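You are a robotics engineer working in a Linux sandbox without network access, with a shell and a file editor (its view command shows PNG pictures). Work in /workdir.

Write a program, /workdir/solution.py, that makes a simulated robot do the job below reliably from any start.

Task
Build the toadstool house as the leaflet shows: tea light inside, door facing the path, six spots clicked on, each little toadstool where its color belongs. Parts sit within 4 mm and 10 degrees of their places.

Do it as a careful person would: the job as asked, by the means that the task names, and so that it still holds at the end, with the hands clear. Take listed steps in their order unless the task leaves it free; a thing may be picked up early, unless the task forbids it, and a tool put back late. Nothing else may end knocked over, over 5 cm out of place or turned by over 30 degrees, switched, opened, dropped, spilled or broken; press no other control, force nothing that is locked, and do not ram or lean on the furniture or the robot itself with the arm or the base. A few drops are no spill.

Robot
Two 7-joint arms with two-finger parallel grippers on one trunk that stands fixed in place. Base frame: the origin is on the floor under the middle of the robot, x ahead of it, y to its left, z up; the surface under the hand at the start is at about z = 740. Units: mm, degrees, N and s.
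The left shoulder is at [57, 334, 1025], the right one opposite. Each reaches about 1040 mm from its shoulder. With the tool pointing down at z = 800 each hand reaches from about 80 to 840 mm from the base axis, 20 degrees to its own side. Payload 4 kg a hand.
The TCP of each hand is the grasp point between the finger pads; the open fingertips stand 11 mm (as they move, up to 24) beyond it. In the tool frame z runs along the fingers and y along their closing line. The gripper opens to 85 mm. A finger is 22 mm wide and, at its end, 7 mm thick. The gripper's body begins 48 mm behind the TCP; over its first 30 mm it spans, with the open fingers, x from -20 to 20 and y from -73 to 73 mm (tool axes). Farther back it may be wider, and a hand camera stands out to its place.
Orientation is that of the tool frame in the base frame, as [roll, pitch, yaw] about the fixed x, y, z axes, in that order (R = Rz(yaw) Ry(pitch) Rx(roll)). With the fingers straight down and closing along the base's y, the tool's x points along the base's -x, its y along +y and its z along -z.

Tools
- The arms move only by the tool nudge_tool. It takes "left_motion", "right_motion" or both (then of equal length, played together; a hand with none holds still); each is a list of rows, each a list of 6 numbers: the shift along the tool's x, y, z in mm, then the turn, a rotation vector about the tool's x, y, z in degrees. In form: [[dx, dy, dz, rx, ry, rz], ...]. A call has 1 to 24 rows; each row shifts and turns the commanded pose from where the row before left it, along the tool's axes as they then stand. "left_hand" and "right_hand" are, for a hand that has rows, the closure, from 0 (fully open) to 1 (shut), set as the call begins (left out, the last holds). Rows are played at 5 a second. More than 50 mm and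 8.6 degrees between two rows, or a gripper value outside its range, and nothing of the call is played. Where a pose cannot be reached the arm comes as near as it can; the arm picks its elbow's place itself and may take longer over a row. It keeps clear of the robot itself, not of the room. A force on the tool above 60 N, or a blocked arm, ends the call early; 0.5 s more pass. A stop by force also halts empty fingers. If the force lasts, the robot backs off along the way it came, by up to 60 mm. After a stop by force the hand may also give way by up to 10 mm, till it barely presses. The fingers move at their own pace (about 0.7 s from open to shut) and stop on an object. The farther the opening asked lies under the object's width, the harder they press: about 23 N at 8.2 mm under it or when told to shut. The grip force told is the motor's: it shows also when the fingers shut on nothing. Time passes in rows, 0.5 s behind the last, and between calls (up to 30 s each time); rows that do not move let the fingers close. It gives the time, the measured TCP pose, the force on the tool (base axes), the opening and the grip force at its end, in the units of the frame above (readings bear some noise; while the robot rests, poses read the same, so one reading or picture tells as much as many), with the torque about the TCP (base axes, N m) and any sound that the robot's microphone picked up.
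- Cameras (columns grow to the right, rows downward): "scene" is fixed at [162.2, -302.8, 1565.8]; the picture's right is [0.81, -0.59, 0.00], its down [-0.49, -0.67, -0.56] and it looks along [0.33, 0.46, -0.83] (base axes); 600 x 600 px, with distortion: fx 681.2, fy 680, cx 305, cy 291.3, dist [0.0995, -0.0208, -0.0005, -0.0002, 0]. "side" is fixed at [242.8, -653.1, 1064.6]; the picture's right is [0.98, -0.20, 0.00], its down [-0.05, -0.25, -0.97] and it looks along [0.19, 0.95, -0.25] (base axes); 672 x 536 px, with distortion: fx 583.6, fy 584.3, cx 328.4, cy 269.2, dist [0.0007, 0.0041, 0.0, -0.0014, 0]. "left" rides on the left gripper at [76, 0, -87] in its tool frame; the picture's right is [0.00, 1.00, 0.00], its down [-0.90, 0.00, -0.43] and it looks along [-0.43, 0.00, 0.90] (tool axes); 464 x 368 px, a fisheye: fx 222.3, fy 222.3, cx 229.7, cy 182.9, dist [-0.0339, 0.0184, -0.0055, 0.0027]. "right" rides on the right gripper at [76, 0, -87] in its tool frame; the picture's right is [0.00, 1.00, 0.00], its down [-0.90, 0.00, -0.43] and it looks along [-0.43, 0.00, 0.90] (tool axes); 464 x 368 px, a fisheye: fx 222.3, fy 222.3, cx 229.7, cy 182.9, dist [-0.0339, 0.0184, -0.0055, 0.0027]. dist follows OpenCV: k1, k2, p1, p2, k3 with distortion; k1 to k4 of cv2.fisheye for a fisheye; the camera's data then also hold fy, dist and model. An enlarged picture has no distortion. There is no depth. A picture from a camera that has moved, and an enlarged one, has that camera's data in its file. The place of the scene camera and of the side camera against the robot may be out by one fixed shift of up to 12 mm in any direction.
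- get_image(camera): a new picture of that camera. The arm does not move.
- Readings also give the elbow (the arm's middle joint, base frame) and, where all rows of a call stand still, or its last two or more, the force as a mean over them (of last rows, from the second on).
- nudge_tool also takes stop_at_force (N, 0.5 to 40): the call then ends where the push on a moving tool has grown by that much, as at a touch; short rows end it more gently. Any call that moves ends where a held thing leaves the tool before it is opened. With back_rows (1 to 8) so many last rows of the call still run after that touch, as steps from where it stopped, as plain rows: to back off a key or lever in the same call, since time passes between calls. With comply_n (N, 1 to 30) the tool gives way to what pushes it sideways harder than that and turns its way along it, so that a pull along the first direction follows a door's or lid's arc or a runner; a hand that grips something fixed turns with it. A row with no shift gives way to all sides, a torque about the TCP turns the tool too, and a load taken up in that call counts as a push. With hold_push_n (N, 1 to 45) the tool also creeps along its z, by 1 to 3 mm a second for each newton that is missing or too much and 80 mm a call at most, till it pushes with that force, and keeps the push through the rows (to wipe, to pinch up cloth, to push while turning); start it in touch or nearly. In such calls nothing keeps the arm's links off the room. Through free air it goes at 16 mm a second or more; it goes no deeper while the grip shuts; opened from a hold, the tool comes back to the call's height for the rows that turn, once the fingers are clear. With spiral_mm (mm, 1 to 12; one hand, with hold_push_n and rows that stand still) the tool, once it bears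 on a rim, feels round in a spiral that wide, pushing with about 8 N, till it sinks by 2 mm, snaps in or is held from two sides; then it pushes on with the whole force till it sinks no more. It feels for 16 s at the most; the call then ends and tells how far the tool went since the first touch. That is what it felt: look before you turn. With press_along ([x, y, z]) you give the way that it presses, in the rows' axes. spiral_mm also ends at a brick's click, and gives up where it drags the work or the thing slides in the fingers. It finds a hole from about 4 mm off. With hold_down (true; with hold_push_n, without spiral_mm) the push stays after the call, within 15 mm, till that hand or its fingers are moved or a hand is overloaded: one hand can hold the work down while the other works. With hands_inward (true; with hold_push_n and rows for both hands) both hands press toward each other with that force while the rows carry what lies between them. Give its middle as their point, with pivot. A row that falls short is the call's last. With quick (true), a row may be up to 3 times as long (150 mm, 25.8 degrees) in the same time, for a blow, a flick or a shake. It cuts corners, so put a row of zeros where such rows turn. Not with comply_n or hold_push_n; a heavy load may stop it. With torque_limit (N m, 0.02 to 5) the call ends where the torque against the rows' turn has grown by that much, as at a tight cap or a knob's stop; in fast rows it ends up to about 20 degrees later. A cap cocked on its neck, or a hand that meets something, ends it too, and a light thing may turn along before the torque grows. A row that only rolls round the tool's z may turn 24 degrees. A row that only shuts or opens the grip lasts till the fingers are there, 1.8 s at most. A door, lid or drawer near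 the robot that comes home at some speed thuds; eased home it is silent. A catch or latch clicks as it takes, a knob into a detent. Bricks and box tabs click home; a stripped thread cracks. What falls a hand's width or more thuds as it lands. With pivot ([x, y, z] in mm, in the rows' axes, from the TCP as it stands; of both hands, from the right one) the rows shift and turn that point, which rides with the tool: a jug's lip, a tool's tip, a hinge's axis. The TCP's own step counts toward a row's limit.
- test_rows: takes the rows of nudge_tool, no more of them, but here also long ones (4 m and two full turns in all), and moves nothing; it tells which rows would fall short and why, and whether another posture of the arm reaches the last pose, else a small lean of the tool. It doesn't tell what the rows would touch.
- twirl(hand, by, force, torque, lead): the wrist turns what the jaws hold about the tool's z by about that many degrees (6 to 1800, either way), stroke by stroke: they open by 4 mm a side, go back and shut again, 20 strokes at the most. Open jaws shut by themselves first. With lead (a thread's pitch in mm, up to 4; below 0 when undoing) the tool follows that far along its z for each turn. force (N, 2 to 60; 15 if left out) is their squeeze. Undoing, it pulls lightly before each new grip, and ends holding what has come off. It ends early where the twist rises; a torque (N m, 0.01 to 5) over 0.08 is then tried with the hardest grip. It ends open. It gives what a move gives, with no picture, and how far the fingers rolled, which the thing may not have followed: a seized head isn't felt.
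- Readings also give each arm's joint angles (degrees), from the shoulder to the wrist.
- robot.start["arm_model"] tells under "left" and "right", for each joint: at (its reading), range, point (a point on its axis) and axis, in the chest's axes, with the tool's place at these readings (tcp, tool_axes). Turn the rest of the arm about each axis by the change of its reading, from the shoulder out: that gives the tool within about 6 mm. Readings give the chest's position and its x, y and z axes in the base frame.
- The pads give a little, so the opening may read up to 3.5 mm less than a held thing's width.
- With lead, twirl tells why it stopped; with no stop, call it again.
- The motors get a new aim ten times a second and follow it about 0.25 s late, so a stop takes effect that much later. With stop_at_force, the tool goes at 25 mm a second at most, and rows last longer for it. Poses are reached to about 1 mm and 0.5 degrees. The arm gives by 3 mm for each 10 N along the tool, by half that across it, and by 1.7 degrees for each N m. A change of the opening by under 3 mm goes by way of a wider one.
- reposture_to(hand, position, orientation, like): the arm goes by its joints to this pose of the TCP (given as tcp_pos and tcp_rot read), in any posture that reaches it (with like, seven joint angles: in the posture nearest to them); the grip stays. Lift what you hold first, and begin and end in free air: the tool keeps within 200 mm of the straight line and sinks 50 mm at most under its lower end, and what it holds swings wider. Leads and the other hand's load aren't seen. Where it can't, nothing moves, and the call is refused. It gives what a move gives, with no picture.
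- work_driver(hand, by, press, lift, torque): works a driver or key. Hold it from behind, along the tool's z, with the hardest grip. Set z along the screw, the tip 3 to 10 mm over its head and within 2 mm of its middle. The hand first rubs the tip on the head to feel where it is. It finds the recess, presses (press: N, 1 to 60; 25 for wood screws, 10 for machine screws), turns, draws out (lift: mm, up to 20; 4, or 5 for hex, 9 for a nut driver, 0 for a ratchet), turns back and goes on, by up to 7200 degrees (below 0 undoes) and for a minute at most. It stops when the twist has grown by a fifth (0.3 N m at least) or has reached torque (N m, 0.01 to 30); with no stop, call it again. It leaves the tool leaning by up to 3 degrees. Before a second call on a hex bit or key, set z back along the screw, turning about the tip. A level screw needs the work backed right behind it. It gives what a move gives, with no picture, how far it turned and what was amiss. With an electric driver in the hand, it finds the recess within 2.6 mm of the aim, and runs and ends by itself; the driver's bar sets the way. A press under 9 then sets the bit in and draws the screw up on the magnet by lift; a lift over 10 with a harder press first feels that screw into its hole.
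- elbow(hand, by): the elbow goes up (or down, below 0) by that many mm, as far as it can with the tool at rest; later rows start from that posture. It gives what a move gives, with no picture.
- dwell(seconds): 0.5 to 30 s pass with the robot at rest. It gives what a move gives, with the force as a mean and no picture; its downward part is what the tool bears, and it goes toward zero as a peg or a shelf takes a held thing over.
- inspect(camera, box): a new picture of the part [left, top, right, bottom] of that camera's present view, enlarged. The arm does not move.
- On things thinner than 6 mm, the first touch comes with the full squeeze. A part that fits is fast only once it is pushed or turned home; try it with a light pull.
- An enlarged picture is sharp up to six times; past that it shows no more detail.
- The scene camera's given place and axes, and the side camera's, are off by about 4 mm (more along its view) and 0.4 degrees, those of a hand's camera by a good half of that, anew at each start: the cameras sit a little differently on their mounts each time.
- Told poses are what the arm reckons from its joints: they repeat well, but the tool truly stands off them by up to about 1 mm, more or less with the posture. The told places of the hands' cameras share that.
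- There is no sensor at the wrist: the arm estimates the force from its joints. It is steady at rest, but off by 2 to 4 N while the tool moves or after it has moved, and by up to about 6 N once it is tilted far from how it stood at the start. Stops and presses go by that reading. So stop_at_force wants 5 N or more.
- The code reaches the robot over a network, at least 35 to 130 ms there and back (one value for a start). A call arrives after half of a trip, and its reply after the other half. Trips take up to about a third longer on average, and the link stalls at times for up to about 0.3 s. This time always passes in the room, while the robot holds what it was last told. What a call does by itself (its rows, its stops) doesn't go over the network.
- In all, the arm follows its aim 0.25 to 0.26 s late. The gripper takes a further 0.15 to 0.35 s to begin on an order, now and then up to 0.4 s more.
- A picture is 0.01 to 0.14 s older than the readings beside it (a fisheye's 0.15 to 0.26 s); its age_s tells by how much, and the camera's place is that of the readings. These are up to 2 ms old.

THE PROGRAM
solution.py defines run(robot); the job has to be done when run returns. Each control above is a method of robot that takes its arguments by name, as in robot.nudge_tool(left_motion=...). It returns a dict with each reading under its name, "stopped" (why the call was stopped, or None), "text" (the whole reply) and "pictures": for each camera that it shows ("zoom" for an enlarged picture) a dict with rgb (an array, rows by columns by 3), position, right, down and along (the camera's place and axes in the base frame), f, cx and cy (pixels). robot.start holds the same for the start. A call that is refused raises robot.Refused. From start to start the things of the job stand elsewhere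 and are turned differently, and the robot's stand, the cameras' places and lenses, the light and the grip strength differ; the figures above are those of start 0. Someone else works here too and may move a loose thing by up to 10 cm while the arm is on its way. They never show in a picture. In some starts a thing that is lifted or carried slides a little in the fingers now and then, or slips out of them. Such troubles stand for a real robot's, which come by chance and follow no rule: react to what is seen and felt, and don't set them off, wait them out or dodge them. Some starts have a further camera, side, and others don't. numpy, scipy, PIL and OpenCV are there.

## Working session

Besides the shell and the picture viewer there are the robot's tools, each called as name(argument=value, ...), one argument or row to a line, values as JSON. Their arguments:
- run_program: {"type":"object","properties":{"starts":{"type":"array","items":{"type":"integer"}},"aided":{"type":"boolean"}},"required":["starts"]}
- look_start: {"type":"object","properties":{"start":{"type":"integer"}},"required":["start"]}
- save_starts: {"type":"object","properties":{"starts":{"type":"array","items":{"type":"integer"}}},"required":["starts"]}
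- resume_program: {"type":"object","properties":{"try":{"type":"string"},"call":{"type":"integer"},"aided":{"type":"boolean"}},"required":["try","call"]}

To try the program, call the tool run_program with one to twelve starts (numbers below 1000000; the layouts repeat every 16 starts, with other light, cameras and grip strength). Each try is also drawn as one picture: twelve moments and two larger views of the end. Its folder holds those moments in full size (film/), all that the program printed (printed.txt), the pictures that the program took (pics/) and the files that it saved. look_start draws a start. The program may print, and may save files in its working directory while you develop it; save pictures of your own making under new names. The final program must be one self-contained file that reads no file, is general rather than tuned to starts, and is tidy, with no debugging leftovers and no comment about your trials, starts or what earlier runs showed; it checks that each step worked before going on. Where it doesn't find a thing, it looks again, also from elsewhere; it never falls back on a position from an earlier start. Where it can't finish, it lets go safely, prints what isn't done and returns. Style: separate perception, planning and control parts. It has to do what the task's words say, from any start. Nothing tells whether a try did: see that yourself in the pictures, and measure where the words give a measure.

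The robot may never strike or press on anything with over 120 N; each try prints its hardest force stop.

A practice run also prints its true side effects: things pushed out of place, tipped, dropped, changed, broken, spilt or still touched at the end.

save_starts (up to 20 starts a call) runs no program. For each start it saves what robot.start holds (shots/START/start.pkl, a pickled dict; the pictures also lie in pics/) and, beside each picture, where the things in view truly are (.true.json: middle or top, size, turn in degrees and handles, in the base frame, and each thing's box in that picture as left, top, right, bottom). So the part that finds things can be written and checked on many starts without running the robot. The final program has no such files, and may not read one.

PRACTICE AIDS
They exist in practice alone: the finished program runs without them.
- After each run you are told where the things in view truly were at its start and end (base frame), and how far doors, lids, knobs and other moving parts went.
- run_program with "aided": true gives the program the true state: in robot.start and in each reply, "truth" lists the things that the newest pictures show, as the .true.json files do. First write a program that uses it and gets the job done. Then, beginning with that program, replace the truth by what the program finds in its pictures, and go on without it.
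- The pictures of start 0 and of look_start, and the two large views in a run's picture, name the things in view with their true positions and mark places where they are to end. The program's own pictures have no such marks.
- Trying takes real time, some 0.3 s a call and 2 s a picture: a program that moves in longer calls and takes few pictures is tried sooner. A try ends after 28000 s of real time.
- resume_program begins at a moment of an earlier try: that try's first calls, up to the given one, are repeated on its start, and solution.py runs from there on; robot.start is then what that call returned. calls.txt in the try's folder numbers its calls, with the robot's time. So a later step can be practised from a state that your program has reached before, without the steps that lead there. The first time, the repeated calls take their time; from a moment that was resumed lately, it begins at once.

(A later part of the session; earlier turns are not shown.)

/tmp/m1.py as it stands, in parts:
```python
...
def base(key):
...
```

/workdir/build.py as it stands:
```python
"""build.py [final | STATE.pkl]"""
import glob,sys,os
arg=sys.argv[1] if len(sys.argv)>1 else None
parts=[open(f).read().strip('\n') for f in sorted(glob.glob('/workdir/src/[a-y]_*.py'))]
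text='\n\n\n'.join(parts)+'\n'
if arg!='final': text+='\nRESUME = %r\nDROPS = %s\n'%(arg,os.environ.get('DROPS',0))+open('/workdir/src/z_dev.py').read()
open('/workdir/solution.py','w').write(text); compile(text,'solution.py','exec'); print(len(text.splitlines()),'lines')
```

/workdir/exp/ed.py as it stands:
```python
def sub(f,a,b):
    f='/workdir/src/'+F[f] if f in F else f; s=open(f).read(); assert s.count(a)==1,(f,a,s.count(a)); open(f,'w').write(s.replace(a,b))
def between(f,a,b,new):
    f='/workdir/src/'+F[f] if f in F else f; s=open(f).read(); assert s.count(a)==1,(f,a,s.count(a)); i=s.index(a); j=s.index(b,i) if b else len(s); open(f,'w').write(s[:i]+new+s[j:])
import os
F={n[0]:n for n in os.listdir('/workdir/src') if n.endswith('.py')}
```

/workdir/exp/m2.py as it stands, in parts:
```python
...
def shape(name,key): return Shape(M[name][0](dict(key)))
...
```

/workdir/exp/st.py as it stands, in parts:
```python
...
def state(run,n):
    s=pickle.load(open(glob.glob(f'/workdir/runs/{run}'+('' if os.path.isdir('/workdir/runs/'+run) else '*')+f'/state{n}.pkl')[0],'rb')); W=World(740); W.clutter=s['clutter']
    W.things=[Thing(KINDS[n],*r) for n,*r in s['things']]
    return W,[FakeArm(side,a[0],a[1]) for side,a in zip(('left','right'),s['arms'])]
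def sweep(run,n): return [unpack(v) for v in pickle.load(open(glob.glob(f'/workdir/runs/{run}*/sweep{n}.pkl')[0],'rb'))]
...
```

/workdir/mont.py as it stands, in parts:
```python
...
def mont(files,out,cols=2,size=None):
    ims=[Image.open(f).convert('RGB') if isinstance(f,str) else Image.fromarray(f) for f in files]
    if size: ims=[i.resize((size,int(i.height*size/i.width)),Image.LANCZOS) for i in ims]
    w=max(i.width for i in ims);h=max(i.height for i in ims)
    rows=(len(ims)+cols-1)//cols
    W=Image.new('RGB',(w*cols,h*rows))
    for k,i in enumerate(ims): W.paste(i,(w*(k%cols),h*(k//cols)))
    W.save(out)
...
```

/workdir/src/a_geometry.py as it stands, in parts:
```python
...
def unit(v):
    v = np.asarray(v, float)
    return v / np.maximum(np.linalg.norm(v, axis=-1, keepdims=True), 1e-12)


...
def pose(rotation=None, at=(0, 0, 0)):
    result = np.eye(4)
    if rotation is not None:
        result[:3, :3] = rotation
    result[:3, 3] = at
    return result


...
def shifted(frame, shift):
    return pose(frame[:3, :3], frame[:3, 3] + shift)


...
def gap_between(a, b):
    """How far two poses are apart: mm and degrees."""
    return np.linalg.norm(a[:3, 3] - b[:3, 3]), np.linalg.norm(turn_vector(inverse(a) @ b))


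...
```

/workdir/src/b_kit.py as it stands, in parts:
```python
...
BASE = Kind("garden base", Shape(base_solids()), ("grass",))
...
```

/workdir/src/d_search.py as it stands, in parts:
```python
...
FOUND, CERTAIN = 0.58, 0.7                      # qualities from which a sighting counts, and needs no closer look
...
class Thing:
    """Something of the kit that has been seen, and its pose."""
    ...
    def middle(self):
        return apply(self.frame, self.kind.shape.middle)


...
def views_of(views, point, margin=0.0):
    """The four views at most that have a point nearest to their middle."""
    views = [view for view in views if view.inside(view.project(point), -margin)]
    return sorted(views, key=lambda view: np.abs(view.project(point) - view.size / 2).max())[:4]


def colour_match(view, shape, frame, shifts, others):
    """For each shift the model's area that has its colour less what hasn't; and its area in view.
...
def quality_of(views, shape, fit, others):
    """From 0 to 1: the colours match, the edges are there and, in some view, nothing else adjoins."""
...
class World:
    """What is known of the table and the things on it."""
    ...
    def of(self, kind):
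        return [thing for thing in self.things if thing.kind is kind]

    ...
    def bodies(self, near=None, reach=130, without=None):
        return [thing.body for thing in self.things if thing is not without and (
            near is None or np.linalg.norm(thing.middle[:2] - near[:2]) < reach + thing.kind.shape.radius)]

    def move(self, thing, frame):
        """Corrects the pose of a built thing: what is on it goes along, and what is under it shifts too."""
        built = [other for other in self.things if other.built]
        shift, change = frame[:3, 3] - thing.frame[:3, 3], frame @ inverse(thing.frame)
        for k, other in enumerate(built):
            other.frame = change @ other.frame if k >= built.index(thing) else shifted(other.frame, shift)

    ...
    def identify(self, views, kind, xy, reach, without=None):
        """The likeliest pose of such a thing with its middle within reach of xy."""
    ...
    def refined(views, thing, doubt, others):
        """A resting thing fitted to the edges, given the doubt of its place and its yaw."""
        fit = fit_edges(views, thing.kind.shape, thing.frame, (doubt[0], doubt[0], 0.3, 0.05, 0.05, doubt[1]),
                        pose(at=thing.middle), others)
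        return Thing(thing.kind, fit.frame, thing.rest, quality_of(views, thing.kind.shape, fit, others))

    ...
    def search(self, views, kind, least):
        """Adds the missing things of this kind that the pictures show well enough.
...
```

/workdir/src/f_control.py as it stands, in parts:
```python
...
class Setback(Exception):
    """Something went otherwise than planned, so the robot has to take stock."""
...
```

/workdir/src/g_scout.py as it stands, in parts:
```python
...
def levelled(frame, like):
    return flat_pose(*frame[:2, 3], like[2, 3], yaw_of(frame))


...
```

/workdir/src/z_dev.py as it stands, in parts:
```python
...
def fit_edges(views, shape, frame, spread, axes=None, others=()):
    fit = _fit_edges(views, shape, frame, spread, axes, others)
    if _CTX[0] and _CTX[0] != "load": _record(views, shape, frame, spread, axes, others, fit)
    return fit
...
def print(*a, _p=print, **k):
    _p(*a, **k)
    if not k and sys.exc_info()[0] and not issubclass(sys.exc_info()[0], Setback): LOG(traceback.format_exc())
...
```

run_program(
  starts=[229,230,226,234,232,233,235,238],
  aided=true,
)

```text
start 229: the program ran to its end; ended at 1401 s after 689 calls; force stops 0; side effects: none; picture: runs/020_start229/film.png
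truly, at the start (base frame, mm): garden base middle [589.0, 109.0, 751.0], turned 81.0 degrees; battery tea light middle [372.0, 74.0, 758.0], turned 147.0 degrees; house wall middle [331.0, 284.0, 771.0], turned -117.0 degrees; door panel middle [465.0, -71.0, 776.0], turned -90.0 degrees; window panel middle [393.0, -166.0, 752.0], turned 87.0 degrees; window panel middle [290.0, -40.0, 757.0], turned -38.0 degrees; toadstool roof middle [553.0, 342.0, 768.0], turned -65.0 degrees; chimney middle [380.0, -282.0, 761.0], turned 159.0 degrees; little toadstool middle [582.0, -96.0, 773.0], turned 0.0 degrees; little toadstool middle [412.0, 179.0, 760.0], turned 42.0 degrees; little toadstool middle [426.0, -21.0, 758.0], turned -8.0 degrees; picket fence middle [535.0, -96.0, 772.0], turned -90.0 degrees; picket fence middle [535.0, -184.0, 772.0], turned -90.0 degrees; roof spot middle [341.0, -121.0, 746.0], turned -94.0 degrees; roof spot middle [647.0, -269.0, 746.0], turned 25.0 degrees; roof spot middle [396.0, -272.0, 746.0], turned -77.0 degrees
truly, at the end (base frame, mm): garden base middle [589.0, 109.0, 751.0], turned 81.0 degrees; battery tea light middle [560.0, 113.0, 770.0], turned 152.0 degrees; house wall middle [560.0, 114.0, 783.0], turned 81.0 degrees; door panel middle [591.0, 108.0, 787.0], turned 81.0 degrees; window panel middle [571.0, 85.0, 797.0], turned 21.0 degrees; window panel middle [580.0, 137.0, 797.0], turned 141.0 degrees; toadstool roof middle [561.0, 113.0, 836.0], turned -99.0 degrees; chimney middle [562.0, 113.0, 870.0], turned -137.0 degrees; little toadstool middle [545.0, 24.0, 775.0], turned -86.0 degrees; little toadstool middle [563.0, 206.0, 772.0], turned 64.0 degrees; little toadstool middle [617.0, 194.0, 770.0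], turned -151.0 degrees; picket fence middle [651.0, 49.0, 774.0], turned -100.0 degrees; picket fence middle [667.0, 147.0, 774.0], turned 81.0 degrees; roof spot middle [532.0, 137.0, 851.0], turned -57.0 degrees; roof spot middle [555.0, 77.0, 851.0], turned 105.0 degrees; roof spot middle [596.0, 126.0, 851.0], turned -57.0 degrees
Setback: the spot was dropped on purpose.
Setback: the purple toadstool was dropped on purpose.
Setback: the fence was dropped on purpose.
The house is built.
time 2657 calls 689

start 230: the program ran to its end; ended at 1949 s after 919 calls; force stops 0; side effects: none; picture: runs/020_start230/film.png
truly, at the start (base frame, mm): garden base middle [659.0, 193.0, 751.0], turned -94.0 degrees; battery tea light middle [593.0, 516.0, 758.0], turned -18.0 degrees; house wall middle [506.0, 437.0, 771.0], turned -113.0 degrees; door panel middle [615.0, 29.0, 776.0], turned -90.0 degrees; window panel middle [437.0, -104.0, 746.0], turned -179.0 degrees; window panel middle [535.0, -128.0, 757.0], turned -24.0 degrees; toadstool roof middle [743.0, 426.0, 768.0], turned 128.0 degrees; chimney middle [481.0, 2.0, 761.0], turned -176.0 degrees; little toadstool middle [628.0, -148.0, 763.0], turned 27.0 degrees; little toadstool middle [837.0, 169.0, 760.0], turned -55.0 degrees; little toadstool middle [472.0, 73.0, 758.0], turned -70.0 degrees; picket fence middle [685.0, 4.0, 772.0], turned -90.0 degrees; picket fence middle [685.0, -84.0, 772.0], turned -90.0 degrees; roof spot middle [539.0, -85.0, 746.0], turned -147.0 degrees; roof spot middle [443.0, -61.0, 746.0], turned 15.0 degrees; roof spot middle [494.0, -162.0, 746.0], turned 68.0 degrees
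truly, at the end (base frame, mm): garden base middle [659.0, 193.0, 751.0], turned -94.0 degrees; battery tea light middle [689.0, 191.0, 770.0], turned 52.0 degrees; house wall middle [689.0, 191.0, 783.0], turned -94.0 degrees; door panel middle [659.0, 194.0, 787.0], turned -94.0 degrees; window panel middle [677.0, 218.0, 797.0], turned -154.0 degrees; window panel middle [672.0, 166.0, 797.0], turned -34.0 degrees; toadstool roof middle [690.0, 191.0, 836.0], turned 146.0 degrees; chimney middle [691.0, 191.0, 870.0], turned -179.0 degrees; little toadstool middle [696.0, 282.0, 775.0], turned 22.0 degrees; little toadstool middle [695.0, 99.0, 772.0], turned 2.0 degrees; little toadstool middle [640.0, 108.0, 770.0], turned -87.0 degrees; picket fence middle [586.0, 148.0, 774.0], turned -94.0 degrees; picket fence middle [593.0, 248.0, 774.0], turned -94.0 degrees; roof spot middle [723.0, 207.0, 851.0], turned -86.0 degrees; roof spot middle [721.0, 170.0, 851.0], turned 25.0 degrees; roof spot middle [659.0, 212.0, 851.0], turned 95.0 degrees
Setback: the window was dropped on purpose.
Setback: the window slipped out of the fingers.
Setback: the window was dropped on purpose.
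Setback: the spot was dropped on purpose.
Setback: the purple toadstool was dropped on purpose.
Setback: the fence was dropped on purpose.
The house is built.
time 3539 calls 919

start 226: the program ran to its end; ended at 1183 s after 657 calls; force stops 0; side effects: none; picture: runs/020_start226/film.png
truly, at the start (base frame, mm): garden base middle [558.0, 106.0, 751.0], turned 89.0 degrees; battery tea light middle [442.0, 406.0, 758.0], turned 44.0 degrees; house wall middle [429.0, 311.0, 771.0], turned -4.0 degrees; door panel middle [435.0, -61.0, 776.0], turned -91.0 degrees; window panel middle [465.0, -252.0, 757.0], turned 102.0 degrees; window panel middle [664.0, -115.0, 757.0], turned 22.0 degrees; toadstool roof middle [611.0, 346.0, 768.0], turned -52.0 degrees; chimney middle [385.0, 114.0, 761.0], turned -46.0 degrees; little toadstool middle [344.0, -167.0, 763.0], turned 96.0 degrees; little toadstool middle [299.0, -53.0, 760.0], turned -12.0 degrees; little toadstool middle [291.0, -179.0, 758.0], turned -42.0 degrees; picket fence middle [505.0, -88.0, 772.0], turned -91.0 degrees; picket fence middle [503.0, -176.0, 772.0], turned -91.0 degrees; roof spot middle [354.0, -243.0, 746.0], turned -2.0 degrees; roof spot middle [356.0, 171.0, 746.0], turned 124.0 degrees; roof spot middle [429.0, -272.0, 746.0], turned -63.0 degrees
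truly, at the end (base frame, mm): garden base middle [558.0, 106.0, 751.0], turned 89.0 degrees; battery tea light middle [529.0, 106.0, 770.0], turned 42.0 degrees; house wall middle [529.0, 107.0, 783.0], turned 89.0 degrees; door panel middle [559.0, 106.0, 787.0], turned 89.0 degrees; window panel middle [545.0, 133.0, 797.0], turned 149.0 degrees; window panel middle [544.0, 81.0, 797.0], turned 29.0 degrees; toadstool roof middle [529.0, 107.0, 836.0], turned -91.0 degrees; chimney middle [530.0, 106.0, 870.0], turned -59.0 degrees; little toadstool middle [526.0, 16.0, 775.0], turned 128.0 degrees; little toadstool middle [518.0, 199.0, 772.0], turned 89.0 degrees; little toadstool middle [575.0, 194.0, 770.0], turned 2.0 degrees; picket fence middle [629.0, 155.0, 774.0], turned -91.0 degrees; picket fence middle [627.0, 55.0, 774.0], turned -91.0 degrees; roof spot middle [561.0, 88.0, 851.0], turned 43.0 degrees; roof spot middle [528.0, 70.0, 851.0], turned 78.0 degrees; roof spot middle [562.0, 125.0, 851.0], turned 42.0 degrees
Setback: the garden base is not where it was.
Setback: the chimney was dropped on purpose.
Setback: the yellow toadstool was dropped on purpose.
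Setback: the orange toadstool was dropped on purpose.
The house is built.
time 2325 calls 657

start 234: the program ran to its end; ended at 1894 s after 941 calls; force stops 0; side effects: none; picture: runs/020_start234/film.png
truly, at the start (base frame, mm): garden base middle [496.0, 104.0, 751.0], turned -90.0 degrees; battery tea light middle [426.0, 334.0, 758.0], turned 123.0 degrees; house wall middle [523.0, 322.0, 771.0], turned -8.0 degrees; door panel middle [479.0, -74.0, 776.0], turned -81.0 degrees; window panel middle [646.0, 91.0, 757.0], turned 166.0 degrees; window panel middle [690.0, -218.0, 746.0], turned 98.0 degrees; toadstool roof middle [679.0, 335.0, 768.0], turned -132.0 degrees; chimney middle [733.0, 15.0, 761.0], turned 52.0 degrees; little toadstool middle [399.0, -166.0, 763.0], turned -170.0 degrees; little toadstool middle [656.0, -75.0, 758.0], turned -16.0 degrees; little toadstool middle [342.0, 5.0, 758.0], turned -152.0 degrees; picket fence middle [553.0, -88.0, 772.0], turned -81.0 degrees; picket fence middle [567.0, -175.0, 772.0], turned -81.0 degrees; roof spot middle [526.0, -265.0, 746.0], turned -67.0 degrees; roof spot middle [344.0, 184.0, 746.0], turned -179.0 degrees; roof spot middle [386.0, -115.0, 746.0], turned -149.0 degrees
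truly, at the end (base frame, mm): garden base middle [497.0, 104.0, 751.0], turned -90.0 degrees; battery tea light middle [527.0, 103.0, 770.0], turned 123.0 degrees; house wall middle [527.0, 104.0, 783.0], turned -90.0 degrees; door panel middle [496.0, 104.0, 787.0], turned -90.0 degrees; window panel middle [512.0, 77.0, 797.0], turned -30.0 degrees; window panel middle [512.0, 130.0, 797.0], turned -151.0 degrees; toadstool roof middle [528.0, 104.0, 836.0], turned -151.0 degrees; chimney middle [529.0, 104.0, 870.0], turned -51.0 degrees; little toadstool middle [527.0, 195.0, 775.0], turned -82.0 degrees; little toadstool middle [538.0, 11.0, 772.0], turned 121.0 degrees; little toadstool middle [482.0, 15.0, 770.0], turned 148.0 degrees; picket fence middle [427.0, 54.0, 774.0], turned -90.0 degrees; picket fence middle [427.0, 153.0, 774.0], turned -90.0 degrees; roof spot middle [496.0, 123.0, 851.0], turned 7.0 degrees; roof spot middle [560.0, 85.0, 851.0], turned -179.0 degrees; roof spot middle [527.0, 67.0, 851.0], turned -152.0 degrees
Setback: the garden base is not where it was.
Setback: the door was dropped on purpose.
Setback: the spot was dropped on purpose.
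Setback: the chimney was dropped on purpose.
Setback: the yellow toadstool was dropped on purpose.
Setback: the fence was dropped on purpose.
Setback: the fence was dropped on purpose.
The house is built.
time 3326 calls 941

start 232: the program ran to its end; ended at 1460 s after 753 calls; force stops 0; side effects: none; picture: runs/020_start232/film.png
truly, at the start (base frame, mm): garden base middle [480.0, 86.0, 751.0], turned -89.0 degrees; battery tea light middle [639.0, 206.0, 758.0], turned 94.0 degrees; house wall middle [317.0, 20.0, 771.0], turned -167.0 degrees; door panel middle [465.0, -71.0, 776.0], turned -90.0 degrees; window panel middle [623.0, 36.0, 757.0], turned -96.0 degrees; window panel middle [329.0, -82.0, 757.0], turned 121.0 degrees; toadstool roof middle [528.0, 361.0, 768.0], turned 76.0 degrees; chimney middle [680.0, -178.0, 761.0], turned 38.0 degrees; little toadstool middle [756.0, -163.0, 763.0], turned -74.0 degrees; little toadstool middle [412.0, -274.0, 760.0], turned 0.0 degrees; little toadstool middle [377.0, -140.0, 758.0], turned -113.0 degrees; picket fence middle [535.0, -96.0, 772.0], turned -90.0 degrees; picket fence middle [535.0, -184.0, 772.0], turned -90.0 degrees; roof spot middle [338.0, -191.0, 746.0], turned 87.0 degrees; roof spot middle [292.0, -226.0, 746.0], turned -93.0 degrees; roof spot middle [337.0, -275.0, 746.0], turned 76.0 degrees
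truly, at the end (base frame, mm): garden base middle [480.0, 86.0, 751.0], turned -89.0 degrees; battery tea light middle [511.0, 87.0, 770.0], turned 80.0 degrees; house wall middle [511.0, 87.0, 783.0], turned -89.0 degrees; door panel middle [481.0, 87.0, 787.0], turned -89.0 degrees; window panel middle [496.0, 60.0, 797.0], turned -30.0 degrees; window panel middle [496.0, 113.0, 797.0], turned -149.0 degrees; toadstool roof middle [512.0, 87.0, 836.0], turned 90.0 degrees; chimney middle [512.0, 86.0, 870.0], turned 40.0 degrees; little toadstool middle [509.0, 179.0, 775.0], turned -13.0 degrees; little toadstool middle [523.0, -5.0, 772.0], turned 88.0 degrees; little toadstool middle [468.0, -2.0, 770.0], turned -157.0 degrees; picket fence middle [410.0, 135.0, 774.0], turned -89.0 degrees; picket fence middle [411.0, 35.0, 774.0], turned -89.0 degrees; roof spot middle [544.0, 69.0, 851.0], turned 130.0 degrees; roof spot middle [544.0, 106.0, 851.0], turned -33.0 degrees; roof spot middle [512.0, 124.0, 851.0], turned 76.0 degrees
Setback: the tea light was dropped on purpose.
Setback: the chimney slipped out of the fingers.
Setback: the yellow toadstool was dropped on purpose.
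Setback: the yellow toadstool slipped out of the fingers.
Setback: the fence was dropped on purpose.
The house is built.
time 2716 calls 753

start 233: the program ran to its end; ended at 1313 s after 688 calls; force stops 0; side effects: none; picture: runs/020_start233/film.png
truly, at the start (base frame, mm): garden base middle [683.0, 213.0, 751.0], turned -97.0 degrees; battery tea light middle [430.0, 470.0, 758.0], turned -169.0 degrees; house wall middle [469.0, 363.0, 771.0], turned 173.0 degrees; door panel middle [565.0, 29.0, 776.0], turned -90.0 degrees; window panel middle [451.0, -143.0, 757.0], turned -44.0 degrees; window panel middle [622.0, 77.0, 746.0], turned 179.0 degrees; toadstool roof middle [635.0, 446.0, 768.0], turned 50.0 degrees; chimney middle [466.0, 56.0, 761.0], turned -155.0 degrees; little toadstool middle [818.0, -106.0, 763.0], turned -45.0 degrees; little toadstool middle [424.0, 186.0, 760.0], turned 122.0 degrees; little toadstool middle [758.0, -6.0, 758.0], turned 84.0 degrees; picket fence middle [635.0, 4.0, 772.0], turned -90.0 degrees; picket fence middle [635.0, -84.0, 772.0], turned -90.0 degrees; roof spot middle [479.0, -60.0, 746.0], turned 161.0 degrees; roof spot middle [595.0, -169.0, 746.0], turned 146.0 degrees; roof spot middle [411.0, 16.0, 746.0], turned 0.0 degrees
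truly, at the end (base frame, mm): garden base middle [683.0, 213.0, 751.0], turned -97.0 degrees; battery tea light middle [714.0, 209.0, 770.0], turned 110.0 degrees; house wall middle [713.0, 209.0, 783.0], turned -97.0 degrees; door panel middle [683.0, 212.0, 787.0], turned -97.0 degrees; window panel middle [695.0, 184.0, 797.0], turned -37.0 degrees; window panel middle [701.0, 237.0, 797.0], turned -157.0 degrees; toadstool roof middle [655.0, 280.0, 786.0], turned 29.0 degrees; chimney middle [466.0, 56.0, 761.0], turned -155.0 degrees; little toadstool middle [818.0, -106.0, 763.0], turned -45.0 degrees; little toadstool middle [424.0, 186.0, 760.0], turned 122.0 degrees; little toadstool middle [758.0, -6.0, 758.0], turned 84.0 degrees; picket fence middle [635.0, 4.0, 772.0], turned -90.0 degrees; picket fence middle [635.0, -84.0, 772.0], turned -90.0 degrees; roof spot middle [479.0, -60.0, 746.0], turned 161.0 degrees; roof spot middle [595.0, -169.0, 746.0], turned 146.0 degrees; roof spot middle [411.0, 16.0, 746.0], turned 0.0 degrees
Setback: the tea light was dropped on purpose.
Setback: the roof was dropped on purpose.
Setback: the garden base is not in sight.
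Setback: the garden base is not in sight.
Setback: the garden base is not in sight.
Setback: the garden base is not in sight.
Setback: the garden base is not in sight.
Setback: the garden base is not in sight.
Setback: the garden base is not in sight.
Setback: the garden base is not in sight.
Setback: the garden base is not in sight.
Setback: the garden base is not in sight.
Setback: the garden base is not in sight.
Not done: roof, spot, spot, spot, spot, spot, spot, chimney, purple toadstool, yellow toadstool, orange toadstool, fence, fence
time 2514 calls 688

start 235: the program ran to its end; ended at 2020 s after 1019 calls; force stops 0; side effects: none; picture: runs/020_start235/film.png
truly, at the start (base frame, mm): garden base middle [596.0, 183.0, 751.0], turned -89.0 degrees; battery tea light middle [497.0, 386.0, 758.0], turned 48.0 degrees; house wall middle [399.0, 346.0, 771.0], turned 167.0 degrees; door panel middle [565.0, 29.0, 776.0], turned -90.0 degrees; window panel middle [379.0, 140.0, 757.0], turned -121.0 degrees; window panel middle [468.0, -92.0, 757.0], turned 78.0 degrees; toadstool roof middle [667.0, 438.0, 768.0], turned 54.0 degrees; chimney middle [716.0, 17.0, 771.0], turned -4.0 degrees; little toadstool middle [447.0, -12.0, 763.0], turned -108.0 degrees; little toadstool middle [599.0, -39.0, 770.0], turned 100.0 degrees; little toadstool middle [408.0, 46.0, 758.0], turned 98.0 degrees; picket fence middle [635.0, 4.0, 772.0], turned -90.0 degrees; picket fence middle [635.0, -84.0, 772.0], turned -90.0 degrees; roof spot middle [437.0, 259.0, 746.0], turned -62.0 degrees; roof spot middle [487.0, -147.0, 746.0], turned -105.0 degrees; roof spot middle [676.0, -160.0, 746.0], turned 85.0 degrees
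truly, at the end (base frame, mm): garden base middle [596.0, 184.0, 751.0], turned -89.0 degrees; battery tea light middle [627.0, 184.0, 770.0], turned 32.0 degrees; house wall middle [627.0, 184.0, 783.0], turned -89.0 degrees; door panel middle [596.0, 184.0, 787.0], turned -89.0 degrees; window panel middle [612.0, 157.0, 797.0], turned -29.0 degrees; window panel middle [611.0, 210.0, 797.0], turned -149.0 degrees; toadstool roof middle [627.0, 185.0, 836.0], turned -30.0 degrees; chimney middle [628.0, 185.0, 870.0], turned 31.0 degrees; little toadstool middle [624.0, 277.0, 775.0], turned 110.0 degrees; little toadstool middle [641.0, 93.0, 772.0], turned 53.0 degrees; little toadstool middle [585.0, 95.0, 770.0], turned 40.0 degrees; picket fence middle [525.0, 232.0, 774.0], turned -89.0 degrees; picket fence middle [527.0, 133.0, 774.0], turned -88.0 degrees; roof spot middle [627.0, 148.0, 851.0], turned -124.0 degrees; roof spot middle [659.0, 203.0, 851.0], turned -40.0 degrees; roof spot middle [595.0, 203.0, 851.0], turned 113.0 degrees
Setback: the tea light was dropped on purpose.
Setback: the door was dropped on purpose.
Setback: the roof was dropped on purpose.
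Setback: the garden base is not in sight.
Setback: the garden base is not in sight.
Setback: the garden base is not in sight.
Setback: the chimney was dropped on purpose.
Setback: the orange toadstool was dropped on purpose.
Setback: the fence was dropped on purpose.
Setback: the fence was dropped on purpose.
The house is built.
time 3601 calls 1019

start 238: the program ran to its end; ended at 1652 s after 850 calls; force stops 0; side effects: none; picture: runs/020_start238/film.png
truly, at the start (base frame, mm): garden base middle [572.0, 297.0, 751.0], turned -4.0 degrees; battery tea light middle [349.0, 522.0, 758.0], turned -100.0 degrees; house wall middle [365.0, 306.0, 771.0], turned -89.0 degrees; door panel middle [497.0, 53.0, 776.0], turned -87.0 degrees; window panel middle [389.0, 8.0, 757.0], turned -174.0 degrees; window panel middle [487.0, 131.0, 757.0], turned -85.0 degrees; toadstool roof middle [518.0, 503.0, 768.0], turned 27.0 degrees; chimney middle [447.0, 122.0, 761.0], turned 64.0 degrees; little toadstool middle [779.0, 65.0, 763.0], turned 176.0 degrees; little toadstool middle [342.0, 181.0, 760.0], turned 98.0 degrees; little toadstool middle [418.0, -57.0, 758.0], turned 0.0 degrees; picket fence middle [569.0, 32.0, 772.0], turned -87.0 degrees; picket fence middle [574.0, -56.0, 772.0], turned -87.0 degrees; roof spot middle [413.0, 380.0, 746.0], turned -57.0 degrees; roof spot middle [371.0, 48.0, 746.0], turned -118.0 degrees; roof spot middle [547.0, -132.0, 746.0], turned 165.0 degrees
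truly, at the end (base frame, mm): garden base middle [572.0, 297.0, 751.0], turned -4.0 degrees; battery tea light middle [574.0, 327.0, 770.0], turned -134.0 degrees; house wall middle [574.0, 327.0, 783.0], turned -4.0 degrees; door panel middle [572.0, 296.0, 787.0], turned -4.0 degrees; window panel middle [600.0, 309.0, 797.0], turned 56.0 degrees; window panel middle [547.0, 314.0, 797.0], turned -64.0 degrees; toadstool roof middle [575.0, 326.0, 836.0], turned -4.0 degrees; chimney middle [575.0, 326.0, 870.0], turned 91.0 degrees; little toadstool middle [483.0, 333.0, 775.0], turned 2.0 degrees; little toadstool middle [667.0, 333.0, 772.0], turned -144.0 degrees; little toadstool middle [659.0, 277.0, 770.0], turned 6.0 degrees; picket fence middle [618.0, 224.0, 774.0], turned 177.0 degrees; picket fence middle [518.0, 230.0, 774.0], turned -4.0 degrees; roof spot middle [596.0, 357.0, 851.0], turned -1.0 degrees; roof spot middle [612.0, 324.0, 851.0], turned -122.0 degrees; roof spot middle [559.0, 360.0, 851.0], turned -139.0 degrees
Setback: the roof was dropped on purpose.
Setback: the spot was dropped on purpose.
Setback: the purple toadstool was dropped on purpose.
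Setback: the yellow toadstool was dropped on purpose.
Setback: the orange toadstool was dropped on purpose.
Setback: the fence slipped out of the fingers.
The house is built.
time 2981 calls 850
```

```bash
cd /workdir; python3 exp/sum.py 020_ | awk '/^==/{print;next} /!|P-|down|test|<|r[0-9]|E#|ADOPT|TRACE/{print}' | cut -c1-330; ls runs/020_start233 runs/020_start235 | tr '\n' ' '
```

```text
== 020_start226
 !c7 the right arm fell short cal 0.36 cal 0.29
c75 0 tea: q.91 L2 t0/0 !c85 record of the base shifted [ -8.69 -45.52 0. ] [#2 anchor 0.10 d-0.9,-1.1,-0.0 r-0,0] !c88 the garden base is not where it was downF
c367 12 chimn: q.97 L0 t0/0 DROP !c377 the chimney was dropped on purpose
c415 12 chimn: q.94r1 R66 t23/60 P+-0.1
c463 14 yello: q.88 L11 t0/0 DROP !c473 the yellow toadstool was dropped on purpose
c530 15 orang: q.83 L7 t0/0 DROP !c540 the orange toadstool was dropped on purpose
c578 15 orang: E#97:oran,.84,l74 q.84r1 R64 t29/45 [#99 anchor 0.67 d-0.8,-0.5,-0.2 r-0,-0] P+0.7
== 020_start229
c133 3 windo: E#19:wind,.80,l90 q.80r3 L104 t31/60 downT q.94 L20 t0/0 P+-0.8
c276 9 spot: q.98 L12 t0/0 <thud> DROP !c286 the spot was dropped on purpose
c365 11 spot: q.99 R85 t10/10 downT q.99 L14 t0/0 P+0.5
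c421 13 purpl: q.94 L7 t0/0 DROP !c431 the purple toadstool was dropped on purpose
c469 13 purpl: E#86:purp,.83,l74 q.83r1 L67 t44/30 [#88 anchor 0.51 d-0.2,0.2,0.2 r-0,0] [#91 anchor 0.51 d0.2,0.2,-0.2 r-0,0] P+0.9
c538 16 fence: q.86 R20 t20/20 DROP !c548 the fence was dropped on purpose
c605 17 fence: E#112:fenc,.80,l112 q.80r1 q.72r1 R15 t0/0 RESCUE downF E#116:fenc,.79,l90 q.79r1 q.74r1 L161 t45/45 downT [#119 load 0.66 d0.6,0.2,0.2 r-0,-2] q.90 L20 t20/20 P+-0.4
== 020_start230
 cal 0.22 cal 0.32 E#1:door,.81,l0 E#2:wind,.70,l90
c130 2 windo: q.94 L27 t10/10 DROP !c140 the window was dropped on purpose E#16:door,.80,l0 E#17:wind,.73,l90
c195 2 windo: E#18:wind,.85,l90 q.85r4 R94 t31/60 downT q.95 L18 t0/0 !c229 the window slipped out of the fingers E#22:door,.82,l0 E#23:wind,.71,l90
c284 2 windo: E#24:wind,.80,l90 q.80r4 q.79r4 R110 t45/45 downT q.95 L18 t0/0 P+-0.7
c334 3 windo: q.76r2 R76 t30/60 downT DROP !c346 the window was dropped on purpose E#35:door,.81,l0
c506 9 spot: q.98 L14 t0/0 DROP !c516 the spot was dropped on purpose
c554 9 spot: q.99 L11 t0/0 [#75 load 0.99 d-14.7,-0.2,-9.8 r-0,13] downF q.98 L12 t0/0 P+-0.4
c648 13 purpl: q.94 L7 t0/0 DROP !c658 the purple toadstool was dropped on purpose
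c696 13 purpl: E#102:purp,.82,l74 q.82r1 L63 t29/45 [#107 anchor 0.66 d-0.2,-0.3,0.4 r0,0] P+-0.1
c764 16 fence: q.88 q.88 q.89 L28 t20/20 DROP !c781 the fence was dropped on purpose
c838 17 fence: E#130:fenc,.80,l90 q.80r1 L106 t0/0 downT E#133:fenc,.83,l90 q.83r1 R173 t30/60 downT q.89 L16 t0/0 P+-0.4
== 020_start232
c72 0 tea: q.91 L0 t0/0 !c82 record of the base shifted [ 11.51 -10.95 0. ] DROP !c84 the tea light was dropped on purpose
c355 12 chimn: q.93 R7 t0/0 !c364 the chimney slipped out of the fingers
c401 12 chimn: q.90 L0 t0/0 [#76 anchor 0.74 d1.7,-0.2,0.1 r0,-0] P+-0.6
c439 14 yello: q.87 R9 t0/0 DROP !c450 the yellow toadstool was dropped on purpose E#88:yell,.75,l135
c496 14 yello: q.80r2 q.73r2 q.81r2 R36 t15/15 RESCUE downF E#93:yell,.82,l166 q.82r3 R155 t62/31 downT !c542 the yellow toadstool slipped out of the fingers E#96:yell,.82,l180
c588 14 yello: q.92r3 L134 t60/46 downT E#99:yell,.73,l74 q.73r1 R67 t29/45 [#101 anchor 0.67 d-0.6,-0.0,0.3 r-0,0] [#104 anchor 0.64 d0.0,-0.0,-0.5 r-0,-0] P+1.0
c656 16 fence: q.80 R20 t0/0 DROP !c666 the fence was dropped on purpose
== 020_start233
 cal 0.22 cal 0.36 E#1:door,.81,l0
c82 0 tea: q.90 L7 t0/0 !c90 record of the base shifted [-3.71 3.88 0. ] DROP !c92 the tea light was dropped on purpose E#3:door,.82,l0
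c197 3 windo: E#22:wind,.80,l90 q.80r1 L66 t45/45 downT q.95 L19 t0/0 P+-0.6
c259 5 roof: q.87 L7 t10/10 DROP !c269 the roof was dropped on purpose !c307 the garden base is not in sight !c345 the garden base is not in sight !c383 the garden base is not in sight !c421 the garden base is not in sight !c459 the garden base is not in sight !c497 the garden base is not in sight !c535 the garden base is not in
== 020_start234
c72 0 tea: q.90 L1 t0/0 !c82 record of the base shifted [ 29.43 -35.89 0. ] [#2 anchor 0.12 d-0.4,-1.7,0.0 r-0,0] !c84 the garden base is not where it was downF
c166 2 windo: q.90 R40 t10/10 [#17 anchor 0.83 d0.5,1.7,0.1 r0,-0] P+-0.5
c187 3 windo: q.91r1 R9 t0/0 downT E#24:wind,.87,l90 q.87r1 R75 t30/60 downT q.91 L21 t0/0 P+-0.7
c247 4 door: q.76 L18 t0/0 DROP !c257 the door was dropped on purpose
c296 4 door: E#34:door,.88,l111 q.88r1 q.81r1 R28 t21/0 downT q.93r1 L66 t45/45 downT q.88 L29 t10/10 P+-0.1
c396 7 spot: q.97 L10 t0/0 DROP !c406 the spot was dropped on purpose
c546 12 chimn: q.96 L18 t10/10 DROP !c556 the chimney was dropped on purpose
c594 12 chimn: E#90:chim,.88,l83 q.88r1 L93 t38/45 [#92 anchor 0.80 d1.6,0.6,-0.4 r0,-0] P+-0.6
c623 13 purpl: q.95 L7 t0/0 [#98 anchor 0.88 d-1.6,-0.6,-0.1 r0,-0] P+-0.1
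c642 14 yello: E#103:yell,.66,l125 q.66r2 L95 t14/46 downT DROP !c665 the yellow toadstool was dropped on purpose E#105:yell,.77,l85
c712 14 yello: q.77r1 R106 t40/45 P+0.5
c753 16 fence: q.76 L20 t20/20 DROP !c763 the fence was dropped on purpose
c820 17 fence: E#125:fenc,.77,l90 q.77r1 L117 t45/45 downT DROP !c843 the fence was dropped on purpose
c881 17 fence: E#127:fenc,.75,l90 q.75r1 L126 t30/60 downT [#129 load 0.75 d2.1,0.1,0.6 r-0,0] q.91 R19 t20/20 P+-0.0
== 020_start235
 cal 0.69 cal 0.32 E#1:door,.73,l0
c82 0 tea: q.91 L0 t0/0 !c90 record of the base shifted [ -5.16 -11.38 0. ] DROP !c92 the tea light was dropped on purpose E#3:door,.76,l0
c158 1 wall: q.76 L7 t0/0 [#11 anchor 0.77 d0.2,1.9,-0.8 r0,-0] P+-0.6
c216 4 door: q.74 L17 t0/0 DROP !c226 the door was dropped on purpose
c264 4 door: E#29:door,.73,l90 q.73r1 L73 t30/60 downT [#31 load 0.96 d-0.0,0.6,-1.3 r2,1] q.95 L18 t0/0 P+-0.6
c309 5 roof: q.83 q.84 L1 t0/0 DROP !c322 the roof was dropped on purpose !c360 the garden base is not in sight !c398 the garden base is not in sight !c436 the garden base is not in sight E#41:roof,.55,l11 E#42:roof,.26,l62 E#43:roof,.77,l11
c538 7 spot: q.98 L9 t0/0 [#57 anchor 0.85 d1.5,0.8,-0.2 r0,-0] P+-0.7
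c596 10 spot: q.93 L52 t20/20 [#76 load 0.98 d-1.6,0.5,-0.1 r0,0] [#77 load 0.99 d-1.6,0.5,-0.1 r0,0] P+-0.6
c637 12 chimn: q.90 L13 t10/10 DROP !c648 the chimney was dropped on purpose
c686 12 chimn: q.87 L7 t10/10 [#88 anchor 0.78 d1.6,-1.1,-0.0 r0,0] P+-0.6
c705 13 purpl: q.96 L7 t0/0 [#94 anchor 0.82 d-2.0,0.0,-0.3 r0,-0] P+-0.2
c743 15 orang: q.88 L5 t0/0 DROP !c753 the orange toadstool was dropped on purpose
c791 15 orang: E#106:oran,.68,l74 q.68r1 L56 t14/60 [#108 anchor 0.50 d-1.2,-0.8,-0.8 r0,0] [#111 anchor 0.45 d0.2,0.3,-0.9 r0,0] P+0.5
c821 16 fence: q.82 L21 t20/20 DROP !c831 the fence was dropped on purpose E#114:fenc,.76,l114
c896 17 fence: q.76r1 L57 t30/30 RESCUE downF DROP !c906 the fence was dropped on purpose E#122:fenc,.74,l93
c952 17 fence: q.70r1 L31 t3/3 RESCUE downF E#125:fenc,.72,l90 q.72r1 L163 t45/45 downT q.87 L18 t20/20 P+-0.2
== 020_start238
 cal 0.29 cal 0.25 E#1:oran,.84,l0
c100 1 wall: q.89 L6 t0/0 P-11.9 [#13 load 0.83 d0.0,-0.3,6.1 r-0,-1] P+0.1
c185 5 roof: q.86 L1 t0/0 DROP !c195 the roof was dropped on purpose E#36:roof,.85,l6
c320 9 spot: q.98 L31 t10/10 DROP !c330 the spot was dropped on purpose
c407 11 spot: q.00 q.97 R10 t0/0 downT q.99 L12 t0/0 P+0.3
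c466 13 purpl: q.94 L7 t0/0 DROP !c476 the purple toadstool was dropped on purpose
c533 14 yello: q.93 L9 t0/0 DROP !c543 the yellow toadstool was dropped on purpose E#97:yell,.83,l52
c589 14 yello: q.78r1 L133 t20/60 downT q.93 L4 t0/0 P+0.1
c624 15 orang: q.89 L38 t20/20 DROP !c636 the orange toadstool was dropped on purpose
c674 15 orang: E#107:oran,.79,l126 q.79r2 L52 t7/46 downT E#110:oran,.81,l74 q.81r1 R68 t29/45 [#112 anchor 0.66 d0.0,0.4,-0.1 r-0,0] [#115 anchor 0.62 d-0.4,-0.2,-0.7 r-0,-0] P+1.6
c731 16 fence: q.85 L19 t0/0 !c742 the fence slipped out of the fingers
c799 17 fence: E#124:fenc,.83,l90 q.83r1 L125 t30/60 downT q.87 L21 t0/0 P+-0.4
runs/020_start233: calls.txt film film.png fits.pkl log.txt pics printed.txt solution.py state139.pkl state158.pkl state177.pkl state197.pkl state240.pkl state259.pkl state82.pkl sweep130.pkl sweep307.pkl sweep345.pkl sweep383.pkl sweep42.pkl sweep421.pkl sweep459.pkl sweep497.pkl sweep535.pkl sweep573.pkl sweep611.pkl sweep649.pkl sweep687.pkl  runs/020_start235: calls.txt film film.png fits.pkl house.png log.txt pics printed.txt solution.py state139.pkl state158.pkl state177.pkl state197.pkl state216.pkl state264.pkl state309.pkl state500.pkl state519.pkl state538.pkl state557.pkl state577.pkl state596.pkl state616.pkl state637.pkl state686.pkl state705.pkl state724.pkl state743.pkl state791.pkl state82.pkl state821.pkl state877.pkl state896.pkl state952.pkl sweep130.pkl sweep264.pkl sweep360.pkl sweep398.pkl sweep42.pkl sweep436.pkl sweep474.pkl sweep686.pkl sweep791.pkl sweep869.pkl sweep944.pkl 
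```

```bash
cd /workdir; python3 build.py >/dev/null; cat > /tmp/t.py <<'E'
exec(open('/workdir/exp/st.py').read())
def later(run,n,k):
    W,A=state(run,n); V=sweep(run,k)
    for v in V: v.lens=min(A,key=lambda a:np.linalg.norm(a.lens.mount[:3,3]-v.lens.mount[:3,3])).lens
    return W,A,V
ims=[]
for run,n,k in (('020_start233',259,307),('020_start235',309,360),('020_start238',185,233),('020_start235',821,869),('020_start233',82,130)):
    W,A,V=later(run,n,k); base=W.of(BASE)[0]; s=W.identify(V,BASE,base.middle[:2],8,base)
    vs=views_of(V,base.middle,0.3*BASE.shape.radius); o=W.bodies(base.middle,80,base)
    f=fit_edges(vs,BASE.shape,base.frame,(1,1,.3,.05,.05,1),pose(at=base.middle),o)
    m=[colour_match(v,BASE.shape,f.frame,np.zeros((1,3)),o) for v in vs]
    print(run,'q %.2f'%s.quality,gap_between(s.frame,base.frame),'sup %.2f'%f.support,'colour %.2f'%((1+sum(a[0] for a,b in m)/sum(b for a,b in m))/2),'q %.2f'%quality_of(vs,BASE.shape,f,o))
    for d in (8,15,30,60):
        t=W.refined(vs,Thing(BASE,shifted(base.frame,d*unit((1,.3,0)))),(1,1),o); print('   off',d,'%.2f'%t.quality,end='')
    print(); ims.append(vs[0].rgb)
mont(ims[:3],'/tmp/o.png',3,464)
E
OMP_NUM_THREADS=1 python3 /tmp/t.py
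```

```text
020_start233 q 0.35 (np.float64(0.919520311843731), np.float64(0.3170494872726807)) sup 0.56 colour 0.50 q 0.35
   off 8 0.27   off 15 0.21   off 30 0.14   off 60 0.14
020_start235 q 0.57 (np.float64(1.0424986155898126), np.float64(0.18338280594388393)) sup 0.69 colour 0.68 q 0.56
   off 8 0.38   off 15 0.25   off 30 0.18   off 60 0.16
020_start238 q 0.87 (np.float64(0.7646475679267583), np.float64(0.06587640584060929)) sup 0.89 colour 0.92 q 0.87
   off 8 0.68   off 15 0.38   off 30 0.31   off 60 0.24
020_start235 q 0.71 (np.float64(2.111093932929048), np.float64(0.6254338700040282)) sup 0.76 colour 0.81 q 0.71
   off 8 0.58   off 15 0.45   off 30 0.30   off 60 0.26
020_start233 q 0.82 (np.float64(0.3524774048695742), np.float64(0.255822645101146)) sup 0.81 colour 0.91 q 0.82
   off 8 0.56   off 15 0.31   off 30 0.26   off 60 0.22
```

View /tmp/o.png

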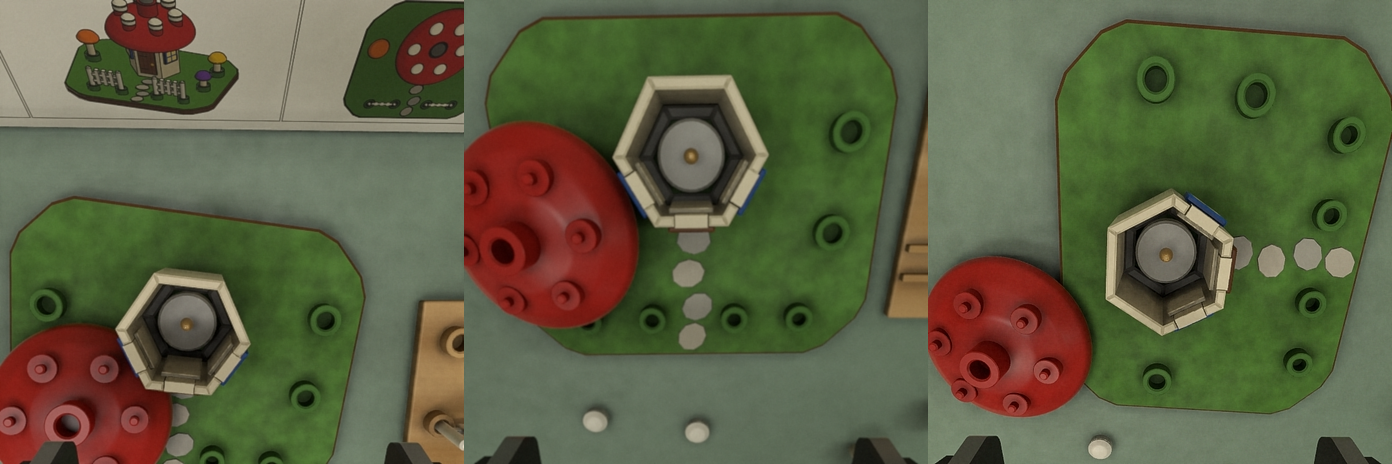

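```bash
cd /workdir; cat > /tmp/e.py <<'E'
exec(open('/workdir/exp/ed.py').read())
between('g','''    def resurvey(self, views):''','''        doubtful = []
''','''    def refind_base(self, views):
        """The base may have been moved, and a fallen part may cover much of it."""
        world, base = self.world, self.world.of(BASE)[0]
        seen = world.refined(views_of(views, base.middle), base, (1, 1), world.bodies(base.middle, 80, base))
        rivals = [world.identify(views, BASE, base.middle[:2], 8, base)]
        if max(seen.quality, rivals[0].quality) < FOUND:
            bare = World(world.table)
            bare.search(views, BASE, 0)
            rivals += bare.things
        seen = max([seen, *rivals], key=lambda thing: thing.quality + 0.04 * (thing is seen))
        if seen.quality < 0.2:
            raise Setback("the garden base is not in sight")
        world.move(base, levelled(seen.frame, base.frame))

    def resurvey(self, views):
        """Checks the record against new pictures and searches them for what is no longer in its place."""
        world = self.world
        self.refind_base(views)
''')
E
python3 /tmp/e.py; python3 build.py; ls runs/020_start235/pics | sed -n 40,80p | tr '\n' ' '; cat runs/020_start235/pics/001_left.json; echo; grep -n "calibrated" runs/020_start235/log.txt; sed -n 22,40p runs/020_start235/log.txt | cut -c1-170
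```

```text
2531 lines
041_zoom.png 044_zoom.json 044_zoom.png 046_zoom.json 046_zoom.png 048_zoom.json 048_zoom.png 051_zoom.json 051_zoom.png 054_zoom.json 054_zoom.png 056_zoom.json 056_zoom.png 059_zoom.json 059_zoom.png 061_zoom.json 061_zoom.png 064_zoom.json 064_zoom.png 066_zoom.json 066_zoom.png 069_zoom.json 069_zoom.png 073_zoom.json 073_zoom.png 076_zoom.json 076_zoom.png 078_zoom.json 078_zoom.png 080_zoom.json 080_zoom.png 083_zoom.json 083_zoom.png 085_zoom.json 085_zoom.png 087_zoom.json 087_zoom.png 093_zoom.json 093_zoom.png 096_zoom.json 096_zoom.png {"position": [405.9, 253.3, 1147.0], "right": [0.0055, 1.0, 0.003], "down": [0.9019, -0.0062, 0.4319], "along": [0.4319, 0.0002, -0.9019], "f": 222.3, "cx": 229.7, "cy": 182.9, "fy": 222.3, "dist": [-0.0339, 0.0184, -0.0055, 0.0027], "model": "fisheye", "age_s": 0.22}
33: 247 c56 calibrated arm 0.6855501796273042
42: 312 c71 calibrated arm 0.31785133876202015
  83 c35       err [ 0.06  0.36 -1.29] 0.10
  88 c37    l 8 {'left_hand': 0.01} [360.9 179.7 966.1] J [  2  11 -29 111   7  59 -34] w 85.1 F [-0.4 -1.6  1.6] chain [-0.  -0.8 -0.7] [ 0.3 -0.  -0.1]
  93 c39    l 10 {'left_hand': 0.01} [551.  180.3 965.8] J [  2  34 -25  78  14  71 -28] w 85.1 F [ 0.1 -0.6  1.1] chain [ 0.1 -0.6 -1.1] [ 0.3 -0.1  0. ]
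  97 c41    l 8 {'left_hand': 0.01} [703.9 188.  961.4] J [  3  47 -23  55  18  71 -22] w 85.1 F [-2.  -0.3  1.2] chain [ 0.4 -1.2 -0.7] [0.  0.3 0.1]
 208 c43    l 24 {'left_hand': 0.01} [569.1 178.1 889.2] J [-15  49 -58  87  46  64 104] w 85.1 F [0.  0.3 0.5] chain [ 0.6 -0.5 -0.9] [-0.1 -0.1  0.1]
 213 c45    l 14 {'left_hand': 0.01} [572.7 122.7 876.9] J [ 16  47 -32  79  46  71  25] w 85.1 F [-0.7 -0.1  2.7] chain [-0.2 -0.5 -1.1] [ 0.2  0.  -0.1]
 219 c47    l 14 {'left_hand': 0.01} [600.9 181.1 891.8] J [  0  41 -27  81  22  58 -15] w 85.1 F [-2.8 -0.5  1.5] chain [ 0.4 -0.1 -1. ] [ 0.3 -0.  -0.4]
 223 c49    l 8 {'left_hand': 0.01} [538.  198.2 878.2] J [ 15  24   0 125  39  -1 -38] w 85.1 F [-1.3  1.   1.7] chain [-0.1 -0.3 -1.4] [ 0.2  0.1 -0.2]
 229 c51    l 15 {'left_hand': 0.01} [606.6 244.1 877.3] J [-19  46 -30  79   0  58 -57] w 85.1 F [-0.4  1.2  1.8] chain [-0.4 -0.6 -0.6] [-0.  -0.  -0.2]
 236 c53    l 14 {'left_hand': 0.01} [574.6 199.6 889.7] J [  15   35    2   88   -2   52 -137] w 85.1 F [ 0.3 -0.8  1.9] chain [ 0.2  0.  -0.6] [ 0.  -0.1 -0.3]
 240 c55    l 9 {'left_hand': 0.01} [498.6 220.5 846.6] J [   8   30   -5  144    0  -36 -136] w 85.1 F [0.2 1.2 5.7] chain [-0.3  0.1 -0.5] [ 0.4 -0.  -0.3]
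 247 c56 calibrated arm 0.6855501796273042
 256 c57    l 21 {} [ 330.1  534.6 1049.9] J [ -94   45 -107   99   42   95  -15] w 85.1 F [ 0.8 -0.7  2.2] chain [1.2 0.1 0.1] [ 0.3 -0.2 -0. ]
 262 c58    r 19 {'right_hand': 0.01} [610.  -60.4 888.2] J [  43   48   36   70  -29   66 -120] w 85.1 F [0.3 0.4 0.3] chain [-1.9  1.4 -1.1] [-0.   0.1  0.2]
 267 c60    r 14 {'right_hand': 0.01} [649.3 -97.8 876.9] J [ 16  52  10  59 -30  72 -42] w 85.1 F [-1.4  1.8 -0.2] chain [-1.8  1.3 -0.6] [-0.1  0.   0.3]
 273 c62    r 14 {'right_hand': 0.01} [628.3 -37.7 891.1] J [30 49  6 61 -5 66  3] w 85.1 F [-0.3  0.8 -0.1] chain [-2.7  1.6 -0.7] [-0.2  0.1  0.3]
 277 c64    r 8 {'right_hand': 0.01} [571.  -67.7 877.2] J [ 28  31   1 111  -6   6   6] w 85.1 F [1.1 1.4 3.6] chain [-2.8  0.8 -0.7] [-0.1  0.1  0.2]
 281 c66    r 15 {'right_hand': 0.01} [590.7  11.9 876.4] J [44 52  3 59 20 70 48] w 85.1 F [-1.2  1.  -1.3] chain [-3.4  1.3 -0.9] [-0.2  0.2  0.5]
 287 c68    r 14 {'right_hand': 0.01} [599.9 -42.8 888.1] J [ 16  47 -24  68  20  63 127] w 85.1 F [ 1.3  2.2 -0.4] chain [-2.3  1.4 -1.1] [-0.1 -0.1  0.5]
```

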